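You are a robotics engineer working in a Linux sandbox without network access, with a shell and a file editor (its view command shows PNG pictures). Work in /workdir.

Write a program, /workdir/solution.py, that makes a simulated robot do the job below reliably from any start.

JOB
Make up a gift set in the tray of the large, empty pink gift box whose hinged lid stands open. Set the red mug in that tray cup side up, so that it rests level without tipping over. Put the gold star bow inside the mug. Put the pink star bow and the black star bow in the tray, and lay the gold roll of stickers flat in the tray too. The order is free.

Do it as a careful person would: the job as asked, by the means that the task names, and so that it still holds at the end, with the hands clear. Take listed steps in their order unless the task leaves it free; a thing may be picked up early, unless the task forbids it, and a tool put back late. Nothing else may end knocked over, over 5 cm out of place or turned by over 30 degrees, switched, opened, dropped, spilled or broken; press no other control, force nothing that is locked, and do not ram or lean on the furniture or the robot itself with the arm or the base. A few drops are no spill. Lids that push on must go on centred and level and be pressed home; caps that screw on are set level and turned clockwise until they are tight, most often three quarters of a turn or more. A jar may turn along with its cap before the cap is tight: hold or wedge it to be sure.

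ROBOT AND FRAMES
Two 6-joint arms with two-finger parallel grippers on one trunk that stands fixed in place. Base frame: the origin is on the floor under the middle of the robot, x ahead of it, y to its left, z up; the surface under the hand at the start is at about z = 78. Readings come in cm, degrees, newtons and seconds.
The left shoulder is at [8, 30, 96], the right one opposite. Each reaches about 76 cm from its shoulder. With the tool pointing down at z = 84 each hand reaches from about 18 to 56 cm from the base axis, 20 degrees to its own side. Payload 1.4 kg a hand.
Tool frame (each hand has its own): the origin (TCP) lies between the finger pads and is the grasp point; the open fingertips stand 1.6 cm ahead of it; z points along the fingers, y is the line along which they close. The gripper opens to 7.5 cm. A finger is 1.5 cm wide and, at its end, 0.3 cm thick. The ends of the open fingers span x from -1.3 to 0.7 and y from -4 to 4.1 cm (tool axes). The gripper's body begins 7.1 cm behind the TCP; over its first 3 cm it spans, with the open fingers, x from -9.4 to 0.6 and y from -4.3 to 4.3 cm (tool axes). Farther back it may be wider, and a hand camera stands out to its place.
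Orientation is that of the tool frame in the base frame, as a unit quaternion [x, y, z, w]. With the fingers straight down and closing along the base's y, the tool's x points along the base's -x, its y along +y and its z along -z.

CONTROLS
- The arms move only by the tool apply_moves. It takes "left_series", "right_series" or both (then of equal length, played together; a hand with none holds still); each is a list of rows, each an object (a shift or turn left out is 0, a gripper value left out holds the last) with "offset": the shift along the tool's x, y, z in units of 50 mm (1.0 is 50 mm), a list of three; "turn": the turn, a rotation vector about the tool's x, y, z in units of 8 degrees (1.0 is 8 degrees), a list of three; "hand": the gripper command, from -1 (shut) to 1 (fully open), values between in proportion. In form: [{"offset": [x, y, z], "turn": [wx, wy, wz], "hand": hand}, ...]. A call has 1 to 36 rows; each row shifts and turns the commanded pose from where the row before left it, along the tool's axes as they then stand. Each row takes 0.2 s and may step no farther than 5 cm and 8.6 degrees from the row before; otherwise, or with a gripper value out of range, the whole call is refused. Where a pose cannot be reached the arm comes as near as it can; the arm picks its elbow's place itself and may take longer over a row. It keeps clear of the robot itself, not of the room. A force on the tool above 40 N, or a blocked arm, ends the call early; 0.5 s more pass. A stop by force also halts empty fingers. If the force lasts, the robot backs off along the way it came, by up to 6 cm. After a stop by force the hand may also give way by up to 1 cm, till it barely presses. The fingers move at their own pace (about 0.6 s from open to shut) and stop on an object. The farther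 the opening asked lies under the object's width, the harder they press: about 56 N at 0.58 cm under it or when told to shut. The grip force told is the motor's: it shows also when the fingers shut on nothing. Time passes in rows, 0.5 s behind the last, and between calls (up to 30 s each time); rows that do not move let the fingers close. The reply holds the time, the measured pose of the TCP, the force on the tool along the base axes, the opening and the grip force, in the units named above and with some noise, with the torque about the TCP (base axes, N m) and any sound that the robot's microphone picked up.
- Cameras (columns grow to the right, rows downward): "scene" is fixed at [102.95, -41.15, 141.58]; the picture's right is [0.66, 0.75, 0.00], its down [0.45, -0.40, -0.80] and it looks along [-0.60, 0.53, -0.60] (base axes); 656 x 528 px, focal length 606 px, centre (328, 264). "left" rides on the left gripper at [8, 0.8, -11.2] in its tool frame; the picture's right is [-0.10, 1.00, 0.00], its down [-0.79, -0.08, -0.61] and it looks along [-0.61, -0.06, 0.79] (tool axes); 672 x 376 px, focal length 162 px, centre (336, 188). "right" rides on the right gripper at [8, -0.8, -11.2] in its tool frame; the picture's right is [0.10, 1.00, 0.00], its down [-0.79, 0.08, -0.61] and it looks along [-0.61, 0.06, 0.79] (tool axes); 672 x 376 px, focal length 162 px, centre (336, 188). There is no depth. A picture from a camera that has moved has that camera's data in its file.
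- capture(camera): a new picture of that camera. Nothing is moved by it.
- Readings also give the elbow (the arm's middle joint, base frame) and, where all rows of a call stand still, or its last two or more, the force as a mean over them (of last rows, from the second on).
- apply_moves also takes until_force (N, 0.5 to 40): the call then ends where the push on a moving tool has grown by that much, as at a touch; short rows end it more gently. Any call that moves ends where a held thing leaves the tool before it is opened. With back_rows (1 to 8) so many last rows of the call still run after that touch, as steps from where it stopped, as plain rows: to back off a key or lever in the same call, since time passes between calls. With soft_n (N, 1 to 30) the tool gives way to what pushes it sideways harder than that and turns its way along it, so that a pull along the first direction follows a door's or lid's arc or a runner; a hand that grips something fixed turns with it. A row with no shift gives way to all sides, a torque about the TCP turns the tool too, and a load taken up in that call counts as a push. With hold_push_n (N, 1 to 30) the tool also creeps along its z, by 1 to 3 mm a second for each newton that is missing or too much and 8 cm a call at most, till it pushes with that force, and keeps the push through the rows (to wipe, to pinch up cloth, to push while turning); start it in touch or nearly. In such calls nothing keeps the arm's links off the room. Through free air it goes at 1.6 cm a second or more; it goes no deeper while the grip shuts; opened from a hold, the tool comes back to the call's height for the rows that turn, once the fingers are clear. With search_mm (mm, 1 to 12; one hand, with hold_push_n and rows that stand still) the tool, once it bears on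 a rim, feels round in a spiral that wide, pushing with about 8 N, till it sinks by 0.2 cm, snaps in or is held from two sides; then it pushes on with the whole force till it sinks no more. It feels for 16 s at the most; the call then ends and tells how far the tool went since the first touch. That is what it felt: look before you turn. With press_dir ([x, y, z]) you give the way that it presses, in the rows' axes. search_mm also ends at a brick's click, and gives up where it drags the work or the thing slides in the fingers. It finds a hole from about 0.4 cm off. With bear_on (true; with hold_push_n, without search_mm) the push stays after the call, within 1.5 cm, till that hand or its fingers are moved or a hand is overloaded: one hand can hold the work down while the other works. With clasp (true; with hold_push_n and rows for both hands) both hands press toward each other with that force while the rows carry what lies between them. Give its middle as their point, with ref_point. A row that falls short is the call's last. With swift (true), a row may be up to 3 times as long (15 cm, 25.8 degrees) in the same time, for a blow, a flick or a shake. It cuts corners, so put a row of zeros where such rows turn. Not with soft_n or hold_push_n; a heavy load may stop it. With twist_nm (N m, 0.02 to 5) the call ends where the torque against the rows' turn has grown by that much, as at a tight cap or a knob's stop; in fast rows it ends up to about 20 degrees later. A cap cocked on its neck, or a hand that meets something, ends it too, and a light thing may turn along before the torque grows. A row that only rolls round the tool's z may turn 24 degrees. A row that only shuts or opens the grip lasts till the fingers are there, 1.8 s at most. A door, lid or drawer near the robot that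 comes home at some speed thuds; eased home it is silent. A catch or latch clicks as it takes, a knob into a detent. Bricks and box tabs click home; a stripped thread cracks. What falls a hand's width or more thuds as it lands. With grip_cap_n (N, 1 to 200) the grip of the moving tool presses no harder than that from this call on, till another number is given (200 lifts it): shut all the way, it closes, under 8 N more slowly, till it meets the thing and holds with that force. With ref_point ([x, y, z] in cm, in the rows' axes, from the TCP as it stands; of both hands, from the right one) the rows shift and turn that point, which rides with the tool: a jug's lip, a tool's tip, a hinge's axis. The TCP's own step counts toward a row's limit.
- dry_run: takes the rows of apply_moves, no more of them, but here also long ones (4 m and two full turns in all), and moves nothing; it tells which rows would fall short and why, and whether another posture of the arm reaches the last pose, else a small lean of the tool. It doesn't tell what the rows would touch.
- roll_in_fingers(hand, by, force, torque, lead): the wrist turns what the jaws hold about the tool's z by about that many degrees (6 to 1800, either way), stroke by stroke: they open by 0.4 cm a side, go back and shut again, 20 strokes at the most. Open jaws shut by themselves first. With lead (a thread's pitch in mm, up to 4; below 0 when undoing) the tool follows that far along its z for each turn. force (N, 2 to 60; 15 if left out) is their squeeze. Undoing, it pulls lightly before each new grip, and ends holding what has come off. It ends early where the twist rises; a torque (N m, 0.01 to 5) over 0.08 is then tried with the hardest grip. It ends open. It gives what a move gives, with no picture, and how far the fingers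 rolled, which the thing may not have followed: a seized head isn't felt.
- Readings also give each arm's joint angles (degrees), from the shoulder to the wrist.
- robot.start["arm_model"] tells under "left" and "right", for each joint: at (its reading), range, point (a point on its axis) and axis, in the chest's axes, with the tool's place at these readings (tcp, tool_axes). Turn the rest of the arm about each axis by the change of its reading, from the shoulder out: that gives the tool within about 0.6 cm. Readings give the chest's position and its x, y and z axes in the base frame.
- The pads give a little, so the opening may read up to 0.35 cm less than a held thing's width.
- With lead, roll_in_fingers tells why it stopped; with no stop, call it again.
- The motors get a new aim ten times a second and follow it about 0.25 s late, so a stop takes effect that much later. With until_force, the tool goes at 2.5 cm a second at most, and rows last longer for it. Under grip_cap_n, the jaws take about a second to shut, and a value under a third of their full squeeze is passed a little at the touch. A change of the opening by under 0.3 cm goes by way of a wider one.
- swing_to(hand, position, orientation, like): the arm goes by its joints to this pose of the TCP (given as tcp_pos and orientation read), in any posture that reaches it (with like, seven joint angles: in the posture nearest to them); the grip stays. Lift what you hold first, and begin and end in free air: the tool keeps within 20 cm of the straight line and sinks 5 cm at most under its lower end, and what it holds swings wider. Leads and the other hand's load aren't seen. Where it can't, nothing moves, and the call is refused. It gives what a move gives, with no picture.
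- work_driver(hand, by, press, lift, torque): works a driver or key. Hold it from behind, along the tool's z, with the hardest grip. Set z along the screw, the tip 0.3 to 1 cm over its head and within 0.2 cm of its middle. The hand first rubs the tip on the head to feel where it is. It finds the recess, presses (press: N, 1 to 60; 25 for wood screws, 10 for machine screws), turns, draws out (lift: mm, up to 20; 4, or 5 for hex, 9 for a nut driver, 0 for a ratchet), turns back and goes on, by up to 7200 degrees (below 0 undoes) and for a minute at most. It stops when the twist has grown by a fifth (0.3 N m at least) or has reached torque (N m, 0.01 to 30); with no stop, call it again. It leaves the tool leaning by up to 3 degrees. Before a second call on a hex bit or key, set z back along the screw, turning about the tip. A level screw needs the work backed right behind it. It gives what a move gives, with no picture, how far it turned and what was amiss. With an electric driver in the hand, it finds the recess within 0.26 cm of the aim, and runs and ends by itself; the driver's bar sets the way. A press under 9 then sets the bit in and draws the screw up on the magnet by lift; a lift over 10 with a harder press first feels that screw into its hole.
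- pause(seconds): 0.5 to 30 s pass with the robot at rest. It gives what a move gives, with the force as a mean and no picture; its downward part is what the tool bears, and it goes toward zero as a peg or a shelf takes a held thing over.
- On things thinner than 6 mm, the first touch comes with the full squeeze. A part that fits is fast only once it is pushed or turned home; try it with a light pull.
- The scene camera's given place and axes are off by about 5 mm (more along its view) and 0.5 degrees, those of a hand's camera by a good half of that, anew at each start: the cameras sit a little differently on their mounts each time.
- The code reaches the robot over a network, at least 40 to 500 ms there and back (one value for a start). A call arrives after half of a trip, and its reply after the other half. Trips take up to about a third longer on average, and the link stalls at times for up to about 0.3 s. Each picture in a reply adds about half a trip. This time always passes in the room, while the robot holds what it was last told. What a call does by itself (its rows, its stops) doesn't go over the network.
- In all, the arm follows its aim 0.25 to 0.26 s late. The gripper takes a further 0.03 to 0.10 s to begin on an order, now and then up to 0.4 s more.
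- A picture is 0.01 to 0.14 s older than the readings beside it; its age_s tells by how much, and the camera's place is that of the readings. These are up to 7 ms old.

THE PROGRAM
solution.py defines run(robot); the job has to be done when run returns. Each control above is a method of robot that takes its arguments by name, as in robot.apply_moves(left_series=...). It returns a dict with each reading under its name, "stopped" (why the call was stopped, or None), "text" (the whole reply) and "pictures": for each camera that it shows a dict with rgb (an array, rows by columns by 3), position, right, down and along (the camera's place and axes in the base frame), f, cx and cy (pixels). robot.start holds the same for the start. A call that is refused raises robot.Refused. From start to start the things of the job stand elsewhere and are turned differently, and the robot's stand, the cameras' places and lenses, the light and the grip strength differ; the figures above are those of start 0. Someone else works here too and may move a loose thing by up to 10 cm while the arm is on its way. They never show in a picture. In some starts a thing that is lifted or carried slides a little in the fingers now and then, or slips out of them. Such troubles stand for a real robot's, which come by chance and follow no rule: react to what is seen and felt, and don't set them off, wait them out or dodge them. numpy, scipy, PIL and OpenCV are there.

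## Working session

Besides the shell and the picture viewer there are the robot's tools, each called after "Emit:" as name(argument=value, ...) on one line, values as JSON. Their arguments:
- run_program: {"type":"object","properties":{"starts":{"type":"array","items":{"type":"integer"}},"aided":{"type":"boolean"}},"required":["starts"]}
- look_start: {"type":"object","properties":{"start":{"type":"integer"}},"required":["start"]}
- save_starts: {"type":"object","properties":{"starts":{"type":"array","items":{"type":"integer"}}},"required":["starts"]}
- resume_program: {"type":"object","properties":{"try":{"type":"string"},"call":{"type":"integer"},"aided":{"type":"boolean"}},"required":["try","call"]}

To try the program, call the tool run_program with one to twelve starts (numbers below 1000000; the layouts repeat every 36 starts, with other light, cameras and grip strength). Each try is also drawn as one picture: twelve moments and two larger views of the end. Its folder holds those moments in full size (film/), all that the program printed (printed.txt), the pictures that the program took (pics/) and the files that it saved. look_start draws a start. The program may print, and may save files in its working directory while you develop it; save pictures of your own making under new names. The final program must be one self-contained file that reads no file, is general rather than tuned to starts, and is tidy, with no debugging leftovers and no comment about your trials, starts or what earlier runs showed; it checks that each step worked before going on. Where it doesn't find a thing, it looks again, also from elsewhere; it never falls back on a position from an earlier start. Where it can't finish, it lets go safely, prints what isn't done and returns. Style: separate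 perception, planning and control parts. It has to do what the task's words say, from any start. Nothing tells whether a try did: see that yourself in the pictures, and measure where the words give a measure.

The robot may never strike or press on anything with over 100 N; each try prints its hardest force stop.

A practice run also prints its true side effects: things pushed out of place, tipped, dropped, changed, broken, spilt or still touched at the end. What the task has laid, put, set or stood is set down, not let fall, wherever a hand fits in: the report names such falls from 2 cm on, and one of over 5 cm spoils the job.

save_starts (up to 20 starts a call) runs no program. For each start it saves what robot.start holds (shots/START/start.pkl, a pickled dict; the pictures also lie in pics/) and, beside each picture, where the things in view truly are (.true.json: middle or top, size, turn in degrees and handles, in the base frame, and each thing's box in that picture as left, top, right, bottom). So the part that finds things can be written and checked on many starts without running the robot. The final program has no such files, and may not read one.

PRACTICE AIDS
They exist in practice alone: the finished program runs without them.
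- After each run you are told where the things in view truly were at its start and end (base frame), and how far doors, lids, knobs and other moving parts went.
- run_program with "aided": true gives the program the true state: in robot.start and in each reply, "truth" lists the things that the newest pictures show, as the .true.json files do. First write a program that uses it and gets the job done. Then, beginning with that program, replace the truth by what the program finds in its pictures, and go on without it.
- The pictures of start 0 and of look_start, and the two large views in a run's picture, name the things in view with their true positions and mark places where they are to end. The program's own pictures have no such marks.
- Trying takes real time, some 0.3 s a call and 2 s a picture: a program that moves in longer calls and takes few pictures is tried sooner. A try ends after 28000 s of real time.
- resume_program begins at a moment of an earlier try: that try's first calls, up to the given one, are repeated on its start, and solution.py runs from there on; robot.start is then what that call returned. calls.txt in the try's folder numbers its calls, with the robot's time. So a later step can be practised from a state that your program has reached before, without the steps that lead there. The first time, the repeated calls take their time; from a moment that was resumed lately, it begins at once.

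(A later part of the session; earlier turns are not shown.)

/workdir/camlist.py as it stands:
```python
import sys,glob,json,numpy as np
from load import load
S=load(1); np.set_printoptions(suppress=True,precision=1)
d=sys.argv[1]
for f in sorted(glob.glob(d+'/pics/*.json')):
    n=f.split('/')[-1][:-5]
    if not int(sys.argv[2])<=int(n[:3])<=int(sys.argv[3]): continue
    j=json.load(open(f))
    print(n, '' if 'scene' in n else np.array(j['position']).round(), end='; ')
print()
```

```bash
cd /workdir && sed -n 1,455p src/p3_planning.py
```

```text
# ======================================================================================
# Planning
# ======================================================================================

@dataclass(frozen=True)
class Handling:
    """How the fingers take a thing."""
    tip_height: float   # of the fingertips over the thing's foot
    approach: float     # opening on the way down
    widths: tuple       # openings that tell that it is held
    release: float      # opening to let go
    force: float
    slant: float        # how far off level it may be set down


HANDLING = {
    MUG: Handling(7.0, 3.2, (0.15, 1.8), 2.4, 200.0, 0.0),
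    ROLL: Handling(0.9, FULL_OPENING, (5.7, 6.8), FULL_OPENING, 30.0, 15.0),
    **{bow: Handling(0.4, FULL_OPENING, (4.2, 5.5), 6.0, 25.0, 30.0) for bow in BOWS},
}
FINGERTIPS = np.array([[-0.9, 0.0, 1.6], [0.6, 0.0, 1.6]])
TILTS = np.array([-15.0, 0, 10, 20, 25, 30, 35, 40, 45, 50, 55, 60, 65, 70, 75])
YAWS = np.array([-90.0, -60, -40, -20, 0, 20, 40, 60, 90])
TRAVEL_Z = 91.5
TRAIL = 2.5   # by which the hand may hang under its aim while it rises or draws back
MUG_SLANT = 9.0   # from which the mug rights itself, if it has swung in the fingers and cannot be set down level
STOP_COST = 1.5
ROOMY = 8.0
# Heights over the tray's floor at which a small thing may be let go where the hand cannot get lower, and their costs.
DROPS, DROP_COSTS = (0.0, 1.0, 1.65, 3.0), (0.0, 0.9, 2.2, 16.0)


@dataclass
class Grip:
    """A thing in the fingers."""
    name: str
    side: str
    pose: Pose   # of the thing, in the tool frame
    rim: int     # which side of the mug is pinched

    def spheres(self):
        kind = KINDS[self.name]
        rings = [at_height((kind.radius - 0.9) * RIM[::9], z) for z in np.arange(0.9, kind.height, 3.8)]
        return np.column_stack([self.pose.outward(np.vstack(rings)), np.full(8 * len(rings), 0.9)])


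@dataclass
class Move:
    """One hand takes one thing to a place in the tray, on the table or over the mug."""
    name: str
    side: str
    axes: np.ndarray   # of the tool as it takes the thing
    rim: int
    goal: str
    wish: Pose         # of the thing as it is set down
    cost: float


# ---- Room and reach ------------------------------------------------------------------

def room(world, points, ignore=()):
    """The distance from points to the nearest thing, wall or part of the robot's stand, up to ROOMY."""
    posts = POSTS + [(pose.p, KINDS[name].radius, pose.p[2] + KINDS[name].height)
                     for name, pose in world.things.items() if name not in ignore]
    if MUG in world.things and "handle" not in ignore:
        bearings = world.handle_bearings()
        bearings = bearings[np.unique(np.linspace(0, len(bearings) - 1, 8).astype(int))]
        on_handle = world.things[MUG].outward(handle_points(bearings)[:, :4].reshape(-1, 3))
        posts += [(point, 0.6, point[2] + 0.6) for point in on_handle]
    if world.fallen and MUG not in ignore:
        radius = KINDS[MUG].radius
        posts += [(middle, radius, middle[2] + radius) for middle in world.fallen.outward(np.outer((2.0, 7.5), UP))]
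    flat = points.reshape(-1, 3)
    x, y, z = np.ascontiguousarray(flat.T, np.float32)
    distance = np.full(len(flat), ROOMY)

    def near(low, high):
        low, high = np.float32(low - ROOMY), np.float32(high + ROOMY)
        return np.flatnonzero((z < high[2]) & (x > low[0]) & (x < high[0]) & (y > low[1]) & (y < high[1]))

    for frame, half in world.slabs():
        extent = np.abs(frame.R) @ half
        index = near(frame.p - extent, frame.p + extent)
        distance[index] = np.minimum(distance[index], slab_distance(flat[index], frame, half))
    for foot, radius, top in posts:
        index = near(foot - radius, at_height(foot + radius, top))
        distance[index] = np.minimum(distance[index], post_distance(flat[index], foot, radius, top))
    return distance.reshape(points.shape[:-1])


def clearance(world, poses, spheres, ignore=()):
    """The least gap round spheres that ride on the tool. The table counts for those behind the fingers."""
    centres = poses.outward(spheres[:, :3])
    gap = room(world, centres, ignore)
    gap = np.where(spheres[:, 2] < -5.0, np.minimum(gap, centres[..., 2] - TABLE_Z - 0.3), gap)
    return (gap - spheres[:, 3]).min(-1)


def gap_cost(gap):
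    return np.where(gap < 0.1, np.inf, 3.0 * ramp(gap, 2.2, 0.4) ** 2 + 20.0 * ramp(gap, 0.5, 0.1))


def reach_cost(calibration, poses):
    joints, spare = inverse_kinematics(calibration.side, calibration.read(poses))
    margin = joint_margin(joints)
    cost = 1.5 * ramp(spare, 3.2, 0.6) ** 2 + 5.0 * ramp(spare, 0.8, LEAST_SPARE) + ramp(margin, 10.0, 0.0) ** 2
    return np.where((spare < LEAST_SPARE) | (margin < 0.0), np.inf, cost)


# ---- Poses at a thing ----------------------------------------------------------------

def rim_sides(name):
    return np.array([1, -1] if name == MUG else [0])


def rim_depths():
    """For each of TILTS, how deep the fingers can straddle the mug's wall before the inner one meets the rim."""
    z = np.linspace(FINGER[0, 0], -4.0, 57)
    edges = np.vstack([np.column_stack([np.interp(-z, -FINGER[:, 0], FINGER[:, k]), 0 * z, z]) for k in (1, 2)])
    ahead, _, height = np.moveaxis(tool_axes(0.0, TILTS) @ (edges - GRIP_POINT).T, 1, 0)
    return np.where(np.abs(ahead) > 2.6, height - height.min(1, keepdims=True), np.inf).min(1)


RIM_DEPTHS = rim_depths()
SHALLOWNESS = (np.maximum(2.2 - RIM_DEPTHS, 0.0) / 1.1) ** 3


def tip_height(name, axes):
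    """Of the fingertips over the foot of a thing that they hold."""
    if name != MUG:
        return HANDLING[name].tip_height
    tilt = np.degrees(np.arctan2(-axes[..., 2, 0], -axes[..., 2, 2]))
    return np.maximum(HANDLING[MUG].tip_height, KINDS[MUG].height - np.interp(tilt, TILTS, RIM_DEPTHS))


def grasp_pose(name, foot, axes, rim):
    """The tool with these axes about a thing that stands on `foot`; the mug is pinched at its rim."""
    beside = (KINDS[MUG].radius - MUG_WALL / 2) * np.asarray(rim)[..., None] * axes[..., 1]
    height = foot[..., 2] + tip_height(name, axes) - (axes[..., 2, :] @ FINGERTIPS.T).min(-1)
    return Pose(at_height(foot + beside - axes @ GRIP_POINT, height), axes)


def first_grip(name, side, tool, pose, rim):
    """The grip on a thing that stands at `pose`, once the pads have squared it between them."""
    held = Pose(tool.p, tool_axes(*tool_angles(tool.R)[:2])).inverse() @ pose
    held.p[1] = -rim * (KINDS[MUG].radius - MUG_WALL / 2)
    return Grip(name, side, held, rim)


def setting_pose(world, grip, foot, axes):
    """The tool with these axes where the held thing's foot is at `foot`, or as low as the ground allows."""
    kind = KINDS[grip.name]
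    lowest = (np.vstack([grip.pose.outward(kind.radius * RIM), FINGERTIPS]) @ axes[2]).min()
    height = max(foot[2] - axes[2] @ grip.pose.p, world.on_ground(foot)[2] - lowest)
    return Pose(at_height(foot - axes @ grip.pose.outward(UP * min(kind.height / 2, 1.5)), height), axes)


def levelled(axes, grip):
    """The nearest axes of the tool at which the held thing is upright."""
    up = axes @ grip.pose.R[:, 2]
    return from_vector(unit(np.cross(up, UP)) * np.degrees(np.arccos(np.clip(up[2], -1, 1)))) @ axes


def hover(name, pose):
    """Straight over a grasp, with the fingertips just clear of the thing's top."""
    return pose.shifted(np.multiply.outer(KINDS[name].height - tip_height(name, pose.R) + 1.3, UP))


def above(world, calibration, name, poses, feet):
    """Where the tool comes down from: high enough to look, and to lift a thing over the tray's wall.

    Near the end of the arm's reach, that is a little closer to the shoulder for small things.
    """
    rise = np.where(world.in_tray(feet) & (feet[..., 2] < TABLE_Z + 2), BOX_HEIGHT + 1.8, 3.0)
    tops = Pose(at_height(poses.p, np.maximum(poses.p[..., 2] + rise, TRAVEL_Z)), poses.R)
    if name == MUG:
        return tops
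    joints, spare = inverse_kinematics(calibration.side, calibration.read(tops))
    pull = np.clip(3.0 - spare, 0.0, 0.3 * (tops.p[..., 2] - poses.p[..., 2]))
    return tops.shifted(-pull[..., None] * heading(joints[..., 0]))


def rate_poses(world, calibration, name, feet, opening, ignore):
    """The cost of having the tool at a thing on each of `feet`, indexed [foot, yaw, tilt, rim side].

    The tool's yaw is counted from the arm's own bearing to the thing.
    """
    side, rims = calibration.side, rim_sides(name)
    cost = np.full((len(feet), len(YAWS), len(TILTS), len(rims)), np.inf)
    farthest = 52.0 + 26.0 * np.sin(np.radians(TILTS)) * np.cos(np.radians(YAWS[:, None])) + 3.0 * (name == MUG)
    index = np.nonzero((apart(feet, SWING_AXIS[side])[:, None, None, None] < farthest[..., None]) & (cost > 0))
    feet, yaw, tilt = feet[index[0]], YAWS[index[1]], TILTS[index[2]]
    poses = grasp_pose(name, feet, tool_axes(bearing(feet - SWING_AXIS[side]) + yaw, tilt), rims[index[3]])
    total = ((tilt - 20) / 40) ** 2 + 0.6 * (yaw / 60) ** 2
    if name == MUG:
        total += np.where(world.in_tray(feet), 4.0, 1.5) * SHALLOWNESS[index[2]]
    tips = poses.outward(FINGERTIPS + np.outer((-0.5, 0.5), (0.0, opening, 0.0)))
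    total[(world.in_tray(tips) != world.in_tray(feet)[:, None]).any(-1)] = np.inf   # astride the tray's wall
    tops = above(world, calibration, name, poses, feet)
    total += np.maximum(reach_cost(calibration, poses), reach_cost(calibration, tops))
    alive = np.isfinite(total)
    total[alive] += gap_cost(clearance(world, poses[alive], gripper_spheres(opening), ignore))
    alive = np.isfinite(total) & ~world.in_tray(feet) & (feet[:, 2] < TABLE_Z + 2)
    if name != MUG and alive.any():
        swept = grid((-1.0, 0.5), np.linspace(-1, 1, 17) * (FULL_OPENING / 2 + 0.4), (1.4,))
        swept = swept[np.abs(swept[:, 1]) > KINDS[name].radius]
        total[alive] += 2.0 * world.clutter_at(poses[alive].outward(swept)).mean(-1)
    cost[index] = total
    return cost


def grasp_cost(world, calibration, name, pose):
    gap = clearance(world, pose, gripper_spheres(HANDLING[name].approach), (name,))
    return reach_cost(calibration, pose) + gap_cost(gap)


def option_axes(side, foot, yaw, tilt):
    """The tool's axes for indices of `rate_poses`."""
    return tool_axes(bearing(foot - SWING_AXIS[side]) + YAWS[yaw], TILTS[tilt])


def slanted(name, held):
    """The costs of holding a thing at each tilt, if it need not stay quite level."""
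    slant = np.abs(TILTS - TILTS[:, None]) / (HANDLING[name].slant + 1.0)
    return (held[:, :, None] + np.where(slant > 1, np.inf, slant ** 2)[..., None]).min(1)


def only(shape, *index):
    """Costs that allow just one choice."""
    costs = np.full(shape, np.inf)
    costs[index] = 0.0
    return costs


class Places:
    """The ways in which one hand can take a thing from each of several spots, or set it down there.

    Costs of its standing are indexed [spot, turn] and costs of its being held [turn, tilt, rim side];
    the turn of a held thing counts from the tool's yaw. Only the mug, with its handle, has more than one turn.
    """

    def __init__(self, world, calibration, name, spots, goal=None):
        self.name, self.side, self.spots = name, calibration.side, spots
        self.turns = np.arange(len(RIM) if name == MUG else 1)
        self.yaws = self.turn_of(bearing(spots - SWING_AXIS[self.side])[:, None] + YAWS)
        self.standing = np.zeros((len(spots), len(self.turns)))
        self.holding = np.zeros((len(self.turns), 1, len(rim_sides(name))))
        if goal is None:
            self.cost = rate_poses(world, calibration, name, spots, HANDLING[name].approach, (name,))
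            axes = tool_axes(bearing(spots[0] - SWING_AXIS[self.side]) + YAWS[:, None], TILTS)
            for missed in world.missed_axes(name):
                self.cost += 5.0 * ramp((axes * missed).sum((-2, -1)), 2.5, 3.0)[..., None]
            return
        ignore = (name, MUG, "handle") if MUG in (name, goal) else (name,)
        self.cost = rate_poses(world, calibration, name, spots, HANDLING[name].release, ignore)
        if goal != MUG:
            gap = room(world, spots + UP, ignore) - KINDS[name].radius
            drop = np.interp(spots[:, 2] - world.on_ground(spots)[:, 2], DROPS, DROP_COSTS)
            self.standing += (gap_cost(gap - 0.2) + drop)[:, None]
        if name == MUG:
            handles = bearing(RIM)[:, None] + world.handle_bearings()
            gaps = room(world, spots[:, None, None] + handle_points(bearing(RIM))[:, [2, 3, 5]], ignore).min(-1)
            self.standing += gap_cost(gaps[:, self.turn_of(handles)].min(-1) - 1.0)
            from_pinch = np.abs(wrap(handles[..., None] - 90.0 * rim_sides(name))).min(1)
            self.holding += np.where(from_pinch < 50.0, np.inf, 0.0)[:, None] if goal == TABLE else 0.0

    def turn_of(self, degrees):
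        return np.rint(np.asarray(degrees) * len(RIM) / 360.0).astype(int) % len(self.turns)

    def to_hand(self, standing):
        """The least costs of being held, given those of standing here."""
        turns = (self.turns + self.yaws[..., None]) % len(self.turns)
        ways = np.take_along_axis((standing + self.standing)[:, None], turns, 2)
        return (ways[..., None, None] + self.cost[:, :, None]).min((0, 1))

    def from_hand(self, held):
        """The least costs of standing here, given those of being held."""
        ways = held[(self.turns - self.yaws[..., None]) % len(self.turns)]
        return (ways + self.cost[:, :, None]).min((1, 3, 4)) + self.standing

    def hand_spheres(self, spot):
        """The room that the hand takes at these spots, in its best pose there."""
        yaw, tilt, rim = np.unravel_index(self.cost[spot].reshape(len(spot), -1).argmin(1), self.cost.shape[1:])
        feet, spheres = self.spots[spot], gripper_spheres(HANDLING[self.name].release)
        poses = grasp_pose(self.name, feet, option_axes(self.side, feet, yaw, tilt), rim_sides(self.name)[rim])
        return np.dstack([poses.outward(spheres[:, :3]), np.tile(spheres[:, 3], (len(spot), 1))])


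# ---- Choosing moves ------------------------------------------------------------------

def goal_spots(world, name, goal):
    """Places for a thing's foot: over the mug's mouth, on the tray's floor or on bare table."""
    radius = KINDS[name].radius
    if goal == MUG:
        return world.things[MUG].outward(UP * (KINDS[MUG].height + 0.5))[None]
    if goal == TRAY:
        limits = BOX_HALF - BOX_WALL - radius - 0.9
        spots = grid(*(np.linspace(-limit, limit, int(limit / 0.7) + 1) for limit in limits))
        spots = world.box.outward(at_height(spots, TRAY_FLOOR))
        far = from_shoulders(spots) > 57.0
        return np.vstack([spots] + [spots[far] + drop * UP for drop in DROPS[1:] if name != MUG])
    spots = at_height(grid(np.arange(24.0, 66.0, 3.0), np.arange(-51.0, 52.0, 3.0)), TABLE_Z)
    size = 2 * int((radius + 2.0) / CELL) + 1
    near = cv2.dilate(world.clutter, cv2.getStructuringElement(cv2.MORPH_ELLIPSE, (size, size)))
    free = (world.clutter_at(spots, near) < 0.3) & world.surely_table(spots) & ~world.in_tray(spots)
    return spots[free & (room(world, spots + UP, (name,)) > radius + 2.0)]


class Routes:
    """The best ways of bringing a thing to each spot where it may end.

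    A way is one move, or more with stops on the table, where the hand or the grip changes.
    """

    def __init__(self, world, calibrations, name, stop_cost):
        self.name, self.thing = name, world.things[name]
        self.goal = MUG if name == GOLD_BOW else TRAY
        spots, stops = goal_spots(world, name, self.goal), goal_spots(world, name, TABLE)
        self.picks = [Places(world, calibration, name, self.thing.p[None]) for calibration in calibrations]
        self.ends = [Places(world, calibration, name, spots, self.goal) for calibration in calibrations]
        start = only(self.picks[0].standing.shape, 0, self.picks[0].turn_of(bearing(self.thing.R[:, 0])))
        held = [slanted(name, pick.to_hand(start)) for pick in self.picks]
        totals = [self._arrive(self.ends, held).min(-1)]
        if len(stops) and totals[0].min() > 0.5 + stop_cost:
            self.halts = [Places(world, calibration, name, stops, TABLE) for calibration in calibrations]
            self.first_stop = self._arrive(self.halts, held).min(0)
            for _ in range(2):
                standing = self._arrive(self.halts, held).min(0) + stop_cost
                held = [slanted(name, halt.to_hand(standing) + halt.holding) for halt in self.halts]
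                totals.append(self._arrive(self.ends, held).min(-1))
        totals = np.vstack(totals)
        order = np.argsort(totals.min(0))[:300]
        self.index = order[np.isfinite(totals.min(0)[order])]
        self.spots, self.costs = spots[self.index], totals.min(0)[self.index]
        self.stops, self.hands = np.divmod(totals.argmin(0)[self.index], len(calibrations))

    @staticmethod
    def _arrive(places, held):
        return np.array([place.from_hand(costs) for place, costs in zip(places, held)])

    def hand_spheres(self):
        return np.array([end.hand_spheres(self.index) for end in self.ends])[self.hands, np.arange(len(self.index))]

    def first_move(self, choice):
        """The move that begins the way to one of the spots."""
        name, goal, places = self.name, self.goal, self.ends
        ahead = only(places[0].standing.shape, self.index[choice])
        for _ in range(self.stops[choice]):
            held = [slanted(name, place.to_hand(ahead)) + halt.holding for place, halt in zip(places, self.halts)]
            goal, places, ahead = TABLE, self.halts, self._arrive(self.halts, held).min(0)
        if goal == TABLE:
            ahead = only(ahead.shape, *np.unravel_index((self.first_stop + ahead).argmin(), ahead.shape))
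        spot, facing = np.unravel_index(ahead.argmin(), ahead.shape)
        now = self.picks[0].turn_of(bearing(self.thing.R[:, 0]))
        costs = np.array([pick.cost[0] + slanted(name, place.to_hand(ahead))[(now - pick.yaws[0]) % len(pick.turns)]
                          for pick, place in zip(self.picks, places)])
        hand, yaw, tilt, rim = np.unravel_index(costs.argmin(), costs.shape)
        side = self.picks[hand].side
        return Move(name, side, option_axes(side, self.thing.p, yaw, tilt), rim_sides(name)[rim], goal,
                    Pose(places[hand].spots[spot], turn(2, bearing(RIM[facing]))), self.costs[choice])


def share_tray(routes):
    """Gives each thing, in the order of their coming, a spot of its own; returns the move for the first."""
    chosen, totals = np.zeros((1, 0), int), np.zeros(1)
    for count, route in enumerate(routes):
        hands = route.hand_spheres()
        cost = totals[:, None] + route.costs + 0.05 * route.costs ** 2
        for k, other in enumerate(routes[:count]):
            kind, taken = KINDS[other.name], np.unique(chosen[:, k])
            crowding = np.zeros((len(other.spots), len(route.spots)))
            for index, foot in zip(taken, other.spots[taken]):
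                between = apart(foot, route.spots) - KINDS[route.name].radius - kind.radius - 0.5
                beside = post_distance(hands[..., :3], foot, kind.radius, TABLE_Z + TRAY_FLOOR + kind.height)
                crowding[index] = gap_cost(np.minimum(between, (beside - hands[..., 3]).min(1) - 0.3))
            cost += np.minimum(crowding, 60.0)[chosen[:, k]]
        best = np.argsort(cost, axis=None)[:20000]
        earlier, spot = np.unravel_index(best, cost.shape)
        chosen, totals = np.column_stack([chosen[earlier], spot]), cost.ravel()[best]
    return routes[0].first_move(chosen[0, 0])


def hemmed_in(world, calibrations, name):
    """Whether a thing would be much easier to take with the others gone."""
    foot, opening = world.things[name].p[None], HANDLING[name].approach
    now, alone = (min(rate_poses(world, calibration, name, foot, opening, ignore).min() for calibration in calibrations)
                  for ignore in ((name,), (*KINDS, "handle") if name != MUG else tuple(KINDS)))
    return now > alone + 2.0


def plan_move(world, calibrations):
    """The next move, with the things taken in their order as far as they can be moved well; or None."""
    names, routes = [name for name in world.undone() if name in world.things], []
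    for name in sorted(names, key=lambda name: hemmed_in(world, calibrations, name)):
        if name == GOLD_BOW and (routes or MUG not in world.things):
            continue
        route = Routes(world, calibrations, name, STOP_COST * 3 ** world.stops_made[name])
        if len(route.spots) and name == GOLD_BOW:
            return route.first_move(0)
        if len(route.spots):
            routes.append(route)
    return share_tray(routes) if routes else None


def plan_landing(world, calibration, grip, tool, goal, wish):
    """The foot's place and the tool's pose for setting down what is held, near the pose `wish`; or None."""
    name, spots = grip.name, goal_spots(world, grip.name, goal)
    if goal != MUG and wish is not None:
        spots = np.vstack([wish.p, spots])
    if not len(spots):
        return None
    places = Places(world, calibration, name, spots, goal)
    level = levelled(tool.R, grip)
    level_yaw, level_tilt, _ = tool_angles(level)
    yaws = bearing(spots - SWING_AXIS[places.side])[:, None] + YAWS
    facing = bearing(level @ grip.pose.R[:, 0]) - level_yaw + yaws
    cost = np.take_along_axis(places.standing, places.turn_of(facing), 1)
    if wish is None:
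        cost += 0.1 * apart(spots, tool.p)[:, None]
    else:
        cost += 2.0 * length(spots - wish.p)[:, None]
        if name == MUG and goal == TABLE:
            cost += (wrap(facing - bearing(wish.R[:, 0])) / 15.0) ** 2
    if name == MUG:
        tilts = np.clip(level_tilt, TILTS - 2.5, TILTS + 2.5)
        slants = np.where(np.abs(tilts - level_tilt) > MUG_SLANT, np.inf, np.abs(tilts - level_tilt))
    else:
        tilts = TILTS
        slants = slanted(name, only((1, len(TILTS), 1), 0, np.abs(TILTS - level_tilt).argmin()))[0, :, 0]
    cost = cost[..., None] + slants + places.cost[..., list(rim_sides(name)).index(grip.rim)]
    spot, yaw, tilt = np.unravel_index(cost.argmin(), cost.shape)
    if not np.isfinite(cost[spot, yaw, tilt]):
        return None
    return spots[spot], setting_pose(world, grip, spots[spot], tool_axes(yaws[spot, yaw], tilts[tilt]))


# ---- Standing the mug up again -------------------------------------------------------

BRINGING_COST = 6.0


@dataclass
class Rescue:
    """One hand pinches the fallen mug: at its rim to swing it up, or right across it to bring it round for that."""
    side: str
    hold: Pose         # of the tool, in the mug's frame
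    rim: int           # 0 for a pinch right across
    twist: float       # by which the mug is turned about the upright on the way
    draw: np.ndarray   # by which it is drawn over the ground
    cost: float


def swung_up(mug, twist, draw, shares):
```

```bash
cd /workdir && sed -n 190,460p src/p5_job.py; python3 camlist.py runs/061_start1065 100 165
```

```text
            if other is not arm:
                self.park(other)

    def pick(self, arm, move):
        world, name = self.world, move.name
        planned = world.things[name].p
        most_cost = 4.0 + grasp_cost(world, arm.calibration, name, grasp_pose(name, planned, move.axes, move.rim))

        def grasp():
            if name not in world.things or apart(world.things[name].p, planned) > SLACK:
                raise Setback(f"the {name} is not where it was")
            pose = grasp_pose(name, world.things[name].p, move.axes, move.rim)
            if not grasp_cost(world, arm.calibration, name, pose) < most_cost:
                raise Setback(f"the {name} needs another grasp")
            return pose

        world.expect_miss(name, move.axes)
        arm.open(HANDLING[name].approach)
        self.travel(arm, above(world, arm.calibration, name, grasp(), planned))
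        self.look(arm)
        top = above(world, arm.calibration, name, grasp(), planned)
        arm.go(top, slack=1.0)
        arm.go(hover(name, grasp()))
        for _ in range(3):
            self.look(arm)
            off = apart(grasp().p, arm.pose.p)
            arm.settle(hover(name, grasp()))
            if off < 0.7:
                break
        self.close_on(arm, name, grasp())
        self.grip, arm.bears_mug = first_grip(name, arm.side, arm.pose, world.take(name), move.rim), name == MUG
        self.lift(arm, hover(name, Pose(arm.pose.p, move.axes)), top.shifted(TRAIL * UP))

    def lift(self, arm, just_clear, top):
        """Raises what is held, gently at first, and feels whether it stays in the fingers."""
        pinch = arm.opening
        for pose, pace in ((just_clear, FINE_PACE), (top, LADEN_PACE)):
            arm.go(pose, pace)
            self.check_grip(arm)
            if arm.opening < min(DEEP_PINCH, pinch - 0.15):
                self.look(arm)
                raise Setback(f"the {self.grip.name} has slid in the fingers")

    @staticmethod
    def close_on(arm, name, pose):
        """Lowers the fingers and shuts them. A pinch that only gets the edge of the mug's rim is made again, deeper."""
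        for deeper in (0.0, 0.4, 0.8):
            if deeper:
                arm.open(HANDLING[name].approach)
            if arm.lower(pose.shifted(-deeper * UP)) > 0.8 + deeper:
                raise Setback(f"the fingers met something over the {name}")
            arm.shut(HANDLING[name].force)
            if name != MUG or arm.opening > DEEP_PINCH:
                break
        if not arm.holds(name):
            raise Setback(f"the fingers did not get the {name}")

    def check_grip(self, arm):
        if not arm.holds(self.grip.name):
            raise Setback(f"the {self.grip.name} slipped out")

    def set_down(self, arm, goal, wish):
        world, grip, name = self.world, self.grip, self.grip.name

        def landing():
            self.check_grip(arm)
            if goal == MUG and MUG not in world.things:
                raise Setback(f"the {MUG} is not where it was")
            found = plan_landing(world, arm.calibration, grip, arm.pose, goal, wish)
            if found is None:
                raise Setback(f"no place for the {name}")
            return found

        def approach(spot, pose):
            self.travel(arm, above(world, arm.calibration, name, pose, spot))
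            if not self.look(arm) and goal == TRAY:
                self.look_from_afar()
                self.look(arm)

        if name == MUG:
            self.look(arm)
        spot, first = landing()
        approach(spot, first)
        wish = wish or Pose(spot, first.R @ grip.pose.R)
        spot, pose = landing()
        if apart(pose.p, first.p) > 2.0 or length(to_vector(pose.R.T @ first.R)) > 12.0:
            approach(spot, pose)
        top = above(world, arm.calibration, name, pose, spot)
        arm.go(top, slack=0.7)
        if goal == MUG:
            arm.go(pose.shifted(2.0 * UP))
            self.look(arm)
            spot = landing()[0]
        pose = setting_pose(world, grip, spot, pose.R)
        arm.go(pose.shifted(2.0 * UP))
        arm.settle(pose.shifted(2.0 * UP), 0.15 if goal == MUG else 0.25)
        self.check_grip(arm)
        if arm.lower(pose) > (1.2 if goal == TRAY else 1.5):
            raise Setback(f"the {name} met something on its way down")
        self.let_go(arm, goal)
        arm.go(top.shifted(TRAIL * UP))
        self.look(arm)

    def let_go(self, arm, goal):
        if arm.bears_mug:
            arm.rest_mug()
        name, placed = self.grip.name, arm.pose @ self.grip.pose
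        arm.open(HANDLING[name].release)
        self.grip = None
        self.world.put(name, placed, goal)
        if goal == MUG:
            self.narrow_fingers(arm, name)
        arm.go(hover(name, arm.pose), FINE_PACE)

    @staticmethod
    def narrow_fingers(arm, name):
        """Keeps the fingers from jamming in the mug's mouth, unless what they let go is still between them."""
        arm.open(KINDS[name].radius, HANDLING[name].force)
        if arm.opening > HANDLING[name].widths[0]:
            arm.open(HANDLING[name].release)

    # ---- Putting things right --------------------------------------------------------

    def rescue_mug(self):
        """Does the next step in standing the fallen mug up again; tells whether a hand could try."""
        world = self.world
        self.look_at(world.fallen.outward(GLAZE_MIDDLE * UP), 35.0)
        if not world.fallen:
            return True
        plan = plan_rescue(world, [arm.calibration for arm in self.arms.values()])
        if not np.isfinite(plan.cost):
            return False
        arm = self.arms[plan.side]
        lying = self.reach_for_fallen(arm, plan)
        world.fallen, world.mug_left_at = None, lying.p
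        if plan.rim:
            self.swing_up(arm, plan, lying)
        else:
            self.bring_round(arm, plan, lying)
        self.rise(arm)
        self.look(arm)
        self.look_from_afar()
        return True

    def reach_for_fallen(self, arm, plan):
        """Brings the open fingers close to where they are to pinch the fallen mug; tells how it lies."""
        world, planned = self.world, self.world.fallen

        def stages():
            if not world.fallen or apart(world.fallen.p, planned.p) > SLACK:
                raise Setback(f"the {MUG} is not where it was")
            return before_pinch(world.fallen, plan.hold, plan.rim)

        self.make_way(arm)
        arm.open(HANDLING[MUG].approach if plan.rim else FULL_OPENING)
        self.travel(arm, stages()[0])
        self.look(arm)
        top, near = stages()
        arm.go(top, slack=1.0)
        arm.go(near)
        self.look(arm)
        near = stages()[1]
        arm.settle(near)
        if length(arm.pose.p - near.p) > 1.5 or length(to_vector(near.R.T @ arm.pose.R)) > 12.0:
            raise Setback(f"the {arm.side} hand did not get to the {MUG}")
        return world.fallen

    def swing_up(self, arm, plan, lying):
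        arm.go(lying @ plan.hold, FINE_PACE)
        arm.settle(lying @ plan.hold)
        arm.shut(HANDLING[MUG].force)
        if not arm.holds(MUG):
            arm.open(HANDLING[MUG].approach)
            arm.go(before_pinch(lying, plan.hold, True)[1], FINE_PACE)
            raise Setback(f"the fingers did not get the {MUG}")
        self.grip, self.world.held = Grip(MUG, plan.side, plan.hold.inverse(), plan.rim), MUG
        arm.follow(swung_up(lying, plan.twist, plan.draw, np.linspace(0.0, 1.0, 61)) @ plan.hold, FINE_PACE)
        self.check_grip(arm)
        self.let_go(arm, TABLE)

    def bring_round(self, arm, plan, lying):
        near, pinch = arm.pose, lying @ plan.hold
        inward = unit(pinch.p - near.p)
        for short in (3.3, 2.2, 1.1):
            arm.lower(pinch.shifted(-short * inward))
        for deeper in (0.0, 0.6, 1.2):
            if deeper:
                arm.open(FULL_OPENING)
            arm.lower(pinch.shifted(deeper * inward))
            arm.shut(WIDE_PINCH_FORCE)
            if not KINDS[MUG].radius < arm.opening < WIDE_PINCH:
                break
        if arm.opening < WIDE_PINCH:
            raise Setback(f"the fingers did not get the {MUG}")
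        way = brought_round(lying, plan.twist, plan.draw, np.linspace(0.0, 1.0, 121))
        arm.follow((way @ plan.hold).shifted(arm.pose.p - pinch.p), FINE_PACE)
        arm.open(FULL_OPENING)
        self.world.mug_left_at = way.p[-1]
        arm.go(arm.pose @ pinch.inverse() @ near, FINE_PACE)

    def recover(self):
        """Gets both hands empty and clear of things, and sees how things stand."""
        for arm in self.arms.values():
            if self.grip is not None and self.grip.side == arm.side:
                self.attempt(self.unload, arm)
            if self.grip is None and arm.clenched:
                self.attempt(arm.open, min(arm.opening + 2.0, FULL_OPENING))
            self.attempt(self.rise, arm)
        self.world.drop_phantoms(MOST_MISSES)
        self.look_from_afar()

    def rise(self, arm):
        if arm.pose.p[2] < TRAVEL_Z:
            arm.go(Pose(at_height(arm.pose.p, TRAVEL_Z + TRAIL), arm.pose.R))

    def unload(self, arm):
        """Sets what is held down where it is, if it has not left its place or cannot be brought to bare table."""
        world, grip = self.world, self.grip
        if arm.holds(grip.name) and apart((arm.pose @ grip.pose).p, world.taken_from[-1]) > 3.0:
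            self.attempt(self.rise, arm)
            self.attempt(self.set_down, arm, TABLE, None)
        if self.grip is not None and arm.holds(grip.name):
            foot = world.on_ground((arm.pose @ grip.pose).p)
            pose = setting_pose(world, grip, foot, levelled(arm.pose.R, grip))
            self.attempt(arm.go, pose.shifted(2.0 * UP), FINE_PACE)
            self.attempt(arm.lower, pose)
            self.let_go(arm, TABLE)
        elif self.grip is not None:
            world.lose(grip.name, arm.pose.p)
            self.grip, arm.bears_mug, self.searches = None, False, 0


def run(robot):
    Job(robot).run()
102_right [44. -0. 84.]; 118_right [ 56. -25.  93.]; 129_right [ 56. -24.  94.]; 130_scene ; 135_right [29. -1. 95.]; 137_right [29. -1. 86.]; 151_right [ 55. -24.  93.]; 160_right [ 55. -24.  94.]; 161_scene ; 
```

View /workdir/runs/061_start1071/film.png

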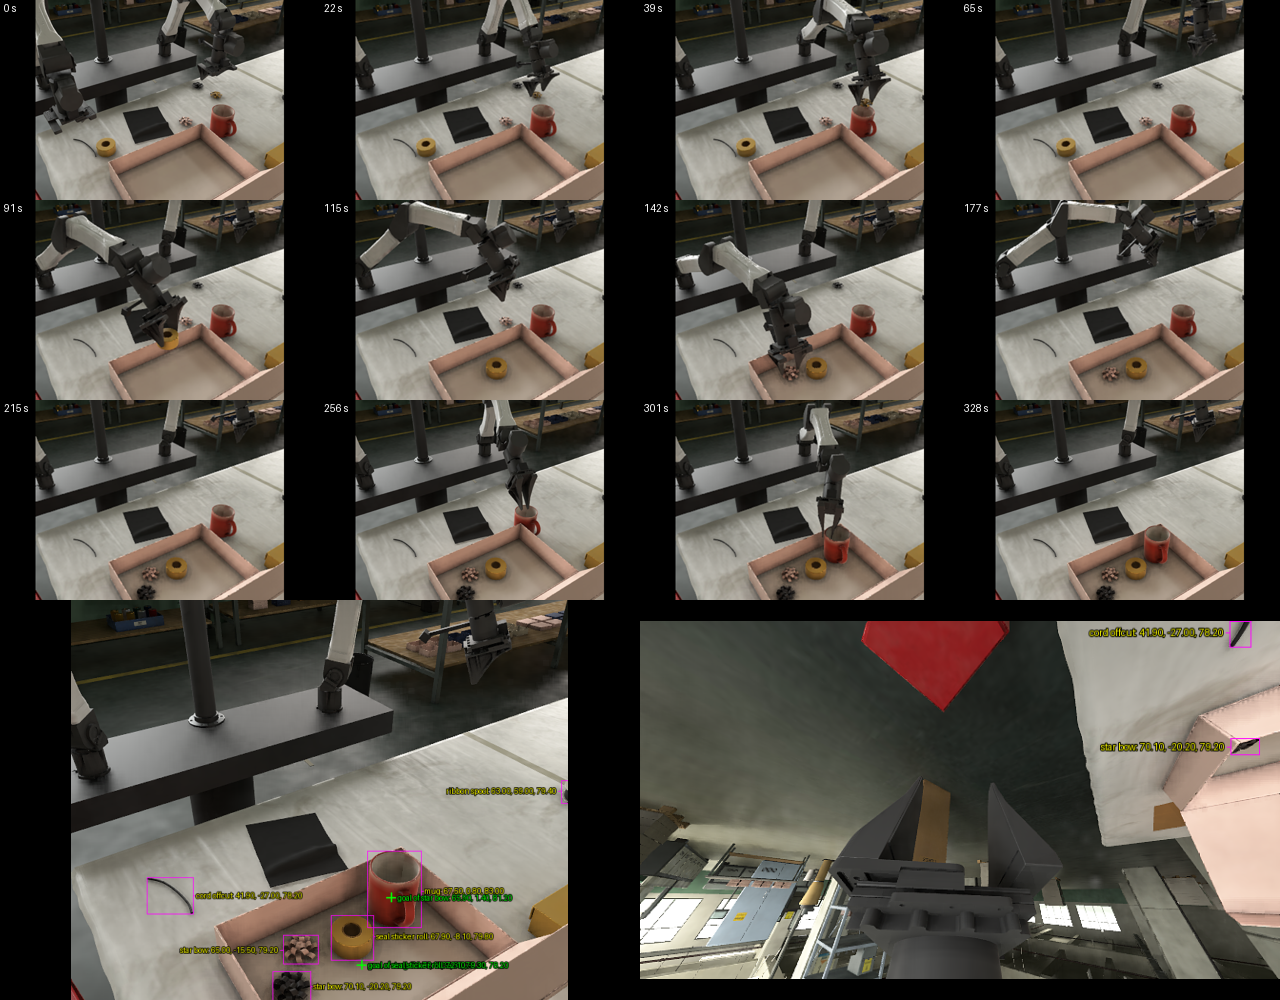

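```bash
cd /workdir && python3 camlist.py runs/061_start1071 130 260; cat src/dev.py | head -90; cat build.sh
```

```text
146_right [ 53. -17.  94.]; 155_right [ 53. -17.  97.]; 156_scene ; 164_left [47. 18. 92.]; 167_left [47. 16. 91.]; 178_left [47. 16. 94.]; 181_scene ; 186_left [44. 14. 92.]; 188_left [45. 14. 90.]; 201_scene ; 205_left [42. 14. 92.]; 208_left [44. 13. 91.]; 223_left [43. 13. 94.]; 228_left [53. 10. 96.]; 241_left [53.  9. 99.]; 242_scene ; 245_left [ 64.   3. 101.]; 250_scene ; 


# ---------------- development logging (not part of the final program) ----------------
import builtins, pickle, time, traceback
np.set_printoptions(suppress=True, linewidth=220, precision=2)
_log = None
_truth = {}
def log(*a): builtins.print(*a, file=_log, flush=True)
def print(*a): builtins.print(*a); log('PRINT', *a)
class _Robot:
    def __init__(s, r): s.r = r; s.start = r.start; s.Refused = r.Refused; s.n = 0; s.t = 0; s.truth = r.start.get('truth'); s.last = r.start
    def apply_moves(s, **k):
        s.n += 1; r = s.r.apply_moves(**k); s.t = r.get('t'); s.last = r; return r
    def pause(s, **k):
        s.n += 1; r = s.r.pause(**k); s.t = r.get('t'); s.last = r; return r
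    def swing_to(s, **k):
        try: r = s.r.swing_to(**k)
        except s.Refused as e: s.n += 1; log(f'  [{s.n}] ANCHOR refused {e}'); raise
        s.n += 1; key = k['hand'] + '_tcp_pos'; d = np.subtract(r[key], s.last[key])
        if length(d) > 0.6 or r['stopped']: log(f'  [{s.n}] ANCHOR moved {d}', r['stopped'])
        s.t = r.get('t'); s.last = r; return r
    def capture(s, **k):
        s.n += 1; r = s.r.capture(**k); s.truth = r.get('truth'); return r
    def __getattr__(s, k): return getattr(s.r, k)
def _wrap(cls, name, before=None, after=None):
    f = getattr(cls, name)
    def g(self, *a, **k):
        x = before(self, *a, **k) if before else None
        try: r = f(self, *a, **k)
        except Setback:
            if after and name == '_call': after(self, None, x, *a, **k)
            raise
        if after: after(self, r, x, *a, **k)
        return r
    setattr(cls, name, g)
def _called(arm, r, x, rows, **k):
    R = arm.robot.last; side = arm.side
    extra = [key for key in R if 'reach' in key or 'sound' in key or 'heard' in key]
    log(f"  [{arm.robot.n}] t{arm.robot.t} {side[0]} rows {len(rows)} at {arm.pose.p} {tool_angles(arm.pose.R).round()} lag {arm.read.p - x.p} {(inverse_kinematics(side, arm.read)[0] - inverse_kinematics(side, x)[0]).round(1)} F {np.round(R[side + '_ft_force'])} w {arm.opening} g {R[side + '_grasp_force']}", R['stopped'] or '', *[(e, R[e]) for e in extra])
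def _ended(kind):
    def f(arm, r, n, target, *a, **k): log(f'  {kind} {arm.robot.n - n} err {target.p - arm.pose.p} rot {length(to_vector(target.R.T @ arm.pose.R)):.1f}')
    return f
_wrap(Arm, 'settle', lambda arm, *a, **k: arm.robot.n, _ended('settled'))
_wrap(Arm, 'lower', lambda arm, *a, **k: arm.robot.n, _ended('lowered'))
_wrap(Arm, '_call', lambda arm, *a, **k: arm.aim, _called)
def _state(job): return pickle.dumps(dict(box=None if job.world.box is None else vars(job.world.box), things={k: vars(v) for k, v in job.world.things.items()},
    handle=job.world.handle, held=job.world.held, fallen=job.world.fallen and vars(job.world.fallen), left_at=job.world.mug_left_at, bow_let_go=job.world.bow_let_go, bow_seen=job.world.bow_seen_in_mug, clutter=(job.world.clutter*255).astype(np.uint8), grip=job.grip and vars(job.grip.pose),
    arms={s: dict(read=vars(a.read), opening=a.opening, told=vars(a.told_mount), mount=vars(a.calibration.mount), fitted=a.mount_fitted, twist=a.calibration.twist, shift=a.calibration.shift, known=a.calibration.known) for s, a in job.arms.items()}))
_states = []
def _looked(job, r, x, arm=None, *a, **k):
    side = arm.side if isinstance(arm, Arm) else 'scene'
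    T = job.robot.truth
    _states.append((job.robot.n, side, x, _state(job), T)); pickle.dump(_states, open('states.pkl', 'wb'))
    W = job.world; o = f"LOOK [{job.robot.n}] {side} {r}"
    if side != 'scene': o += f" twist {arm.calibration.twist.round(1)} shift {arm.calibration.shift}"
    if job.grip: o += f" grip {job.grip.pose.p} up {(arm.pose.R @ job.grip.pose.R[:, 2]) if side != 'scene' else ''}"
    o += ' | ' + ' '.join(f"{n[:6]}{p.p[:2].round(1)}" for n, p in W.things.items()) + f" h{len(W.handle_bearings())}"
    if W.fallen: o += f" FALLEN {W.fallen.outward(4.75 * UP).round(1)} {bearing(W.fallen.R[:, 2]):.0f} {W.handle_bearings()}"
    log(o)
    if T and W.box is not None:
        b = [t for t in T if t['name'] == 'large magnetic gift box']
        if b: _truth['box'] = Pose(at_height(np.array(b[0]['centre']), 78.0), turn(2, b[0]['yaw'] + 90))
        X = W.box @ _truth['box'].inverse() if 'box' in _truth else Pose(np.zeros(3), np.eye(3))
        o = '     truth'
        for t in T:
            if t['name'] in ('mug', 'star bow', 'seal sticker roll'):
                c = np.array(t['centre'], float)
                if t['name'] == 'mug': c -= 1.9 * heading(t['yaw'])
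                c = X.outward(c); o += f" {t['name'][:4]}{c.round(1)}" + (f"tilt{t.get('tilt')} yaw{t['yaw']}" if t.get('tilt') else '')
                if side != 'scene' and length(c - arm.pose.p) < 9: o += f"<tool {arm.pose.inward(c).round(1)}>"
        log(o)
_wrap(Job, 'look', lambda job, *a, **k: _state(job), _looked)
_wrap(Job, 'look_from_afar', lambda job, *a, **k: _state(job), _looked)
_wrap(Job, 'pick', lambda job, arm, m: log(f"PICK {m.name} {m.side} {tool_angles(m.axes).round()} rim {m.rim} -> {m.goal} {m.wish.p} cost {m.cost:.1f}"))
_wrap(Job, 'set_down', lambda job, arm, goal, wish: log(f"SET {goal} {wish and wish.p}"))
_pr = plan_rescue
def plan_rescue(world, calibrations):
    p = _pr(world, calibrations)
    log(f"PICK rescue {p.side} hold {p.hold.p} rim {p.rim} twist {p.twist} draw {p.draw} cost {p.cost:.1f} tool {tool_angles((world.fallen @ p.hold).R).round()}")
    return p
_gim = gold_in_mug
def gold_in_mug(view, mug):
    g = _gim(view, mug)
    if g is not None or apart(view.eye.p, mug.p) < 9: log('GOLD', g, round(float(apart(view.eye.p, mug.p)), 1))
    return g
for _n in ('search', 'inspect', 'recover', 'look_into_mug'): _wrap(Job, _n, lambda job, _n=_n: log(_n.upper(), job.world.missing(), job.world.unseen))
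_run = run
def run(robot):
    global _log
    _log = open('log.txt', 'w'); t0 = time.process_time()
#!/bin/bash
# build.sh [final|extra.py]
cd /workdir; cat src/p*.py > solution.py
if [ "$1" != final ]; then cat src/dev.py >> solution.py; [ -n "$1" ] && cat "$1" >> solution.py; fi
python -m pyflakes solution.py 2>/dev/null; python -c "import ast;ast.parse(open('solution.py').read())"; wc -l solution.py
```

```bash
cd /workdir && python3 - <<'E'
import cv2,numpy as np
d='runs/061_start1071/pics/'
ims=[]
for n in ['167_left','178_left','181_scene','188_left','201_scene','205_left']:
    im=cv2.imread(d+n+'.png'); im=cv2.resize(im,(448,300)); cv2.putText(im,n,(3,16),0,0.6,(0,255,0),1); ims.append(im)
cv2.imwrite('v/m1071.png',np.vstack([np.hstack(ims[:3]),np.hstack(ims[3:])]))
E
sed -n 148,185p runs/061_start1071/calls.txt | tr '\n' ';'; ./build.sh
```

```text
148 229.6 s apply_moves;149 231.4 s apply_moves;150 232.5 s apply_moves;151 232.7 s capture;152 235.4 s apply_moves;153 236.5 s apply_moves;154 236.7 s capture;155 238.6 s apply_moves;156 239.5 s swing_to;157 241.4 s apply_moves;158 242.3 s swing_to;159 242.4 s capture;160 243.9 s apply_moves;161 244.0 s capture;162 245.4 s apply_moves;163 246.2 s apply_moves;164 247.1 s apply_moves;165 248.0 s apply_moves;166 248.9 s apply_moves;167 249.7 s apply_moves;168 250.6 s apply_moves;169 251.9 s apply_moves;170 252.7 s apply_moves;171 254.6 s apply_moves;172 255.7 s apply_moves;173 255.8 s capture;174 257.6 s apply_moves;175 260.2 s apply_moves;176 261.1 s swing_to;177 261.3 s capture;178 262.6 s apply_moves;179 263.5 s apply_moves;180 263.7 s capture;181 265.0 s apply_moves;182 265.9 s apply_moves;183 266.7 s apply_moves;184 267.6 s apply_moves;185 268.5 s apply_moves;2607 solution.py
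```

View /workdir/v/m1071.png

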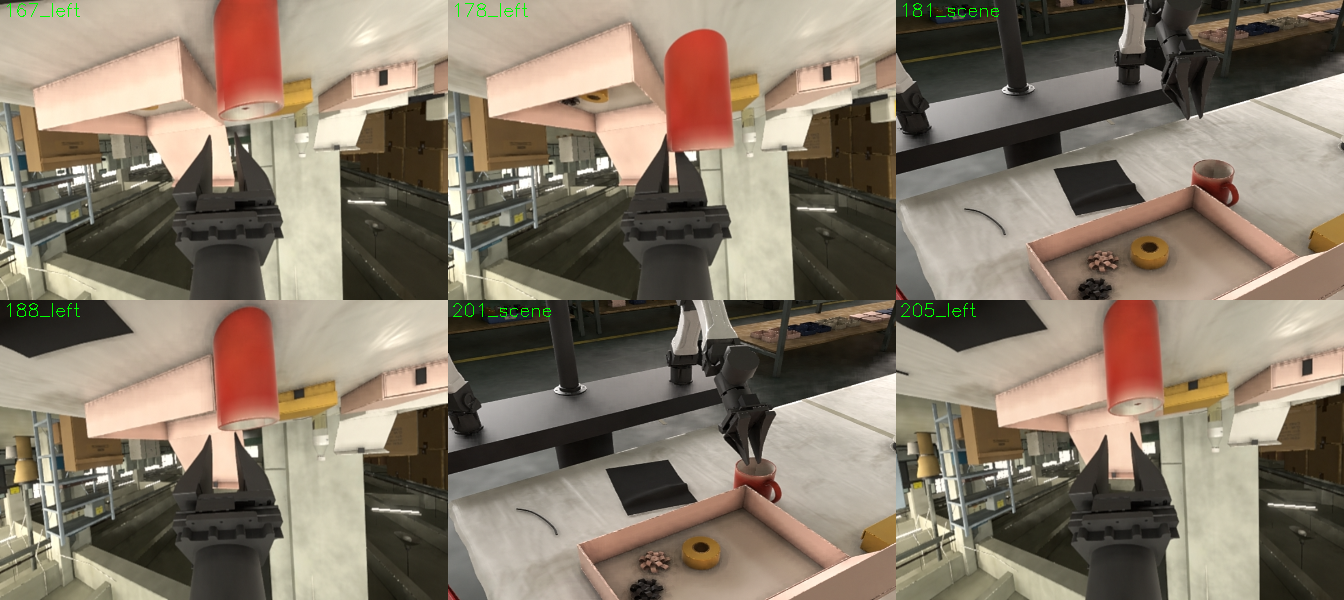

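Emit:
run_program(starts=[1065], aided=true)

```text
start 1065: the program ran to its end; ended at 358 s after 203 calls; force stops 0; side effects: none; picture: runs/062_start1065/film.png
truly, at the start (base frame, cm): mug middle [65.6, 19.9, 82.7], turned -158.0 degrees; pink large magnetic gift box tray top [77.0, -14.0, 78.2], turned -92.0 degrees; star bow middle [49.4, 38.6, 78.9], turned 42.0 degrees; star bow middle [54.1, 10.6, 78.9], turned -24.0 degrees; star bow middle [34.8, 11.6, 78.9], turned -61.0 degrees; seal sticker roll middle [45.1, -23.3, 79.5], turned -67.0 degrees; cord offcut middle [46.9, -32.0, 78.2]; black rag middle [47.4, -8.0, 78.2]; ribbon spool middle [68.0, 54.0, 79.4], turned -164.0 degrees; large magnetic gift box middle [77.0, -14.0, 81.5], turned -92.0 degrees
truly, at the end (base frame, cm): mug middle [70.2, -5.9, 83.0], turned 76.0 degrees; pink large magnetic gift box tray top [77.0, -14.0, 78.2], turned -92.0 degrees; star bow middle [72.3, -20.5, 79.2], turned -56.0 degrees; star bow middle [73.6, -26.2, 79.2], turned -134.0 degrees; seal sticker roll middle [74.2, -13.8, 79.8], turned -85.0 degrees; cord offcut middle [46.9, -32.0, 78.2]
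truly, parts that move: pink magnetic gift box ribbon tab turns from -150 (shut) to 150 (open) degrees: 0 at the start, 0 to 0 on the way, 0 at the end; pink sliding gift box ribbon tab turns from -150 (shut) to 150 (open) degrees: -0 at the start, -0 to -0 on the way, -0 at the end; gold magnetic gift box ribbon tab turns from -150 (shut) to 150 (open) degrees: 0 at the start, 0 to 0 on the way, 0 at the end; gold magnetic gift box lid turns from 0 (shut) to 125 (open) degrees: -0 at the start, -0 to -0 on the way, -0 at the end; pink sliding gift box drawer slides from 0 (shut) to 100 (open) mm: -0 at the start, -0 to -0 on the way, -0 at the end; pink large magnetic gift box lid turns from 0 (shut) to 125 (open) degrees: 125 at the start, 125 to 125 on the way, 125 at the end; pink large magnetic gift box ribbon tab turns from -150 (shut) to 150 (open) degrees: -124.6 at the start, -124.6 to -124.6 on the way, -124.6 at the end
The gift set is made up.
```

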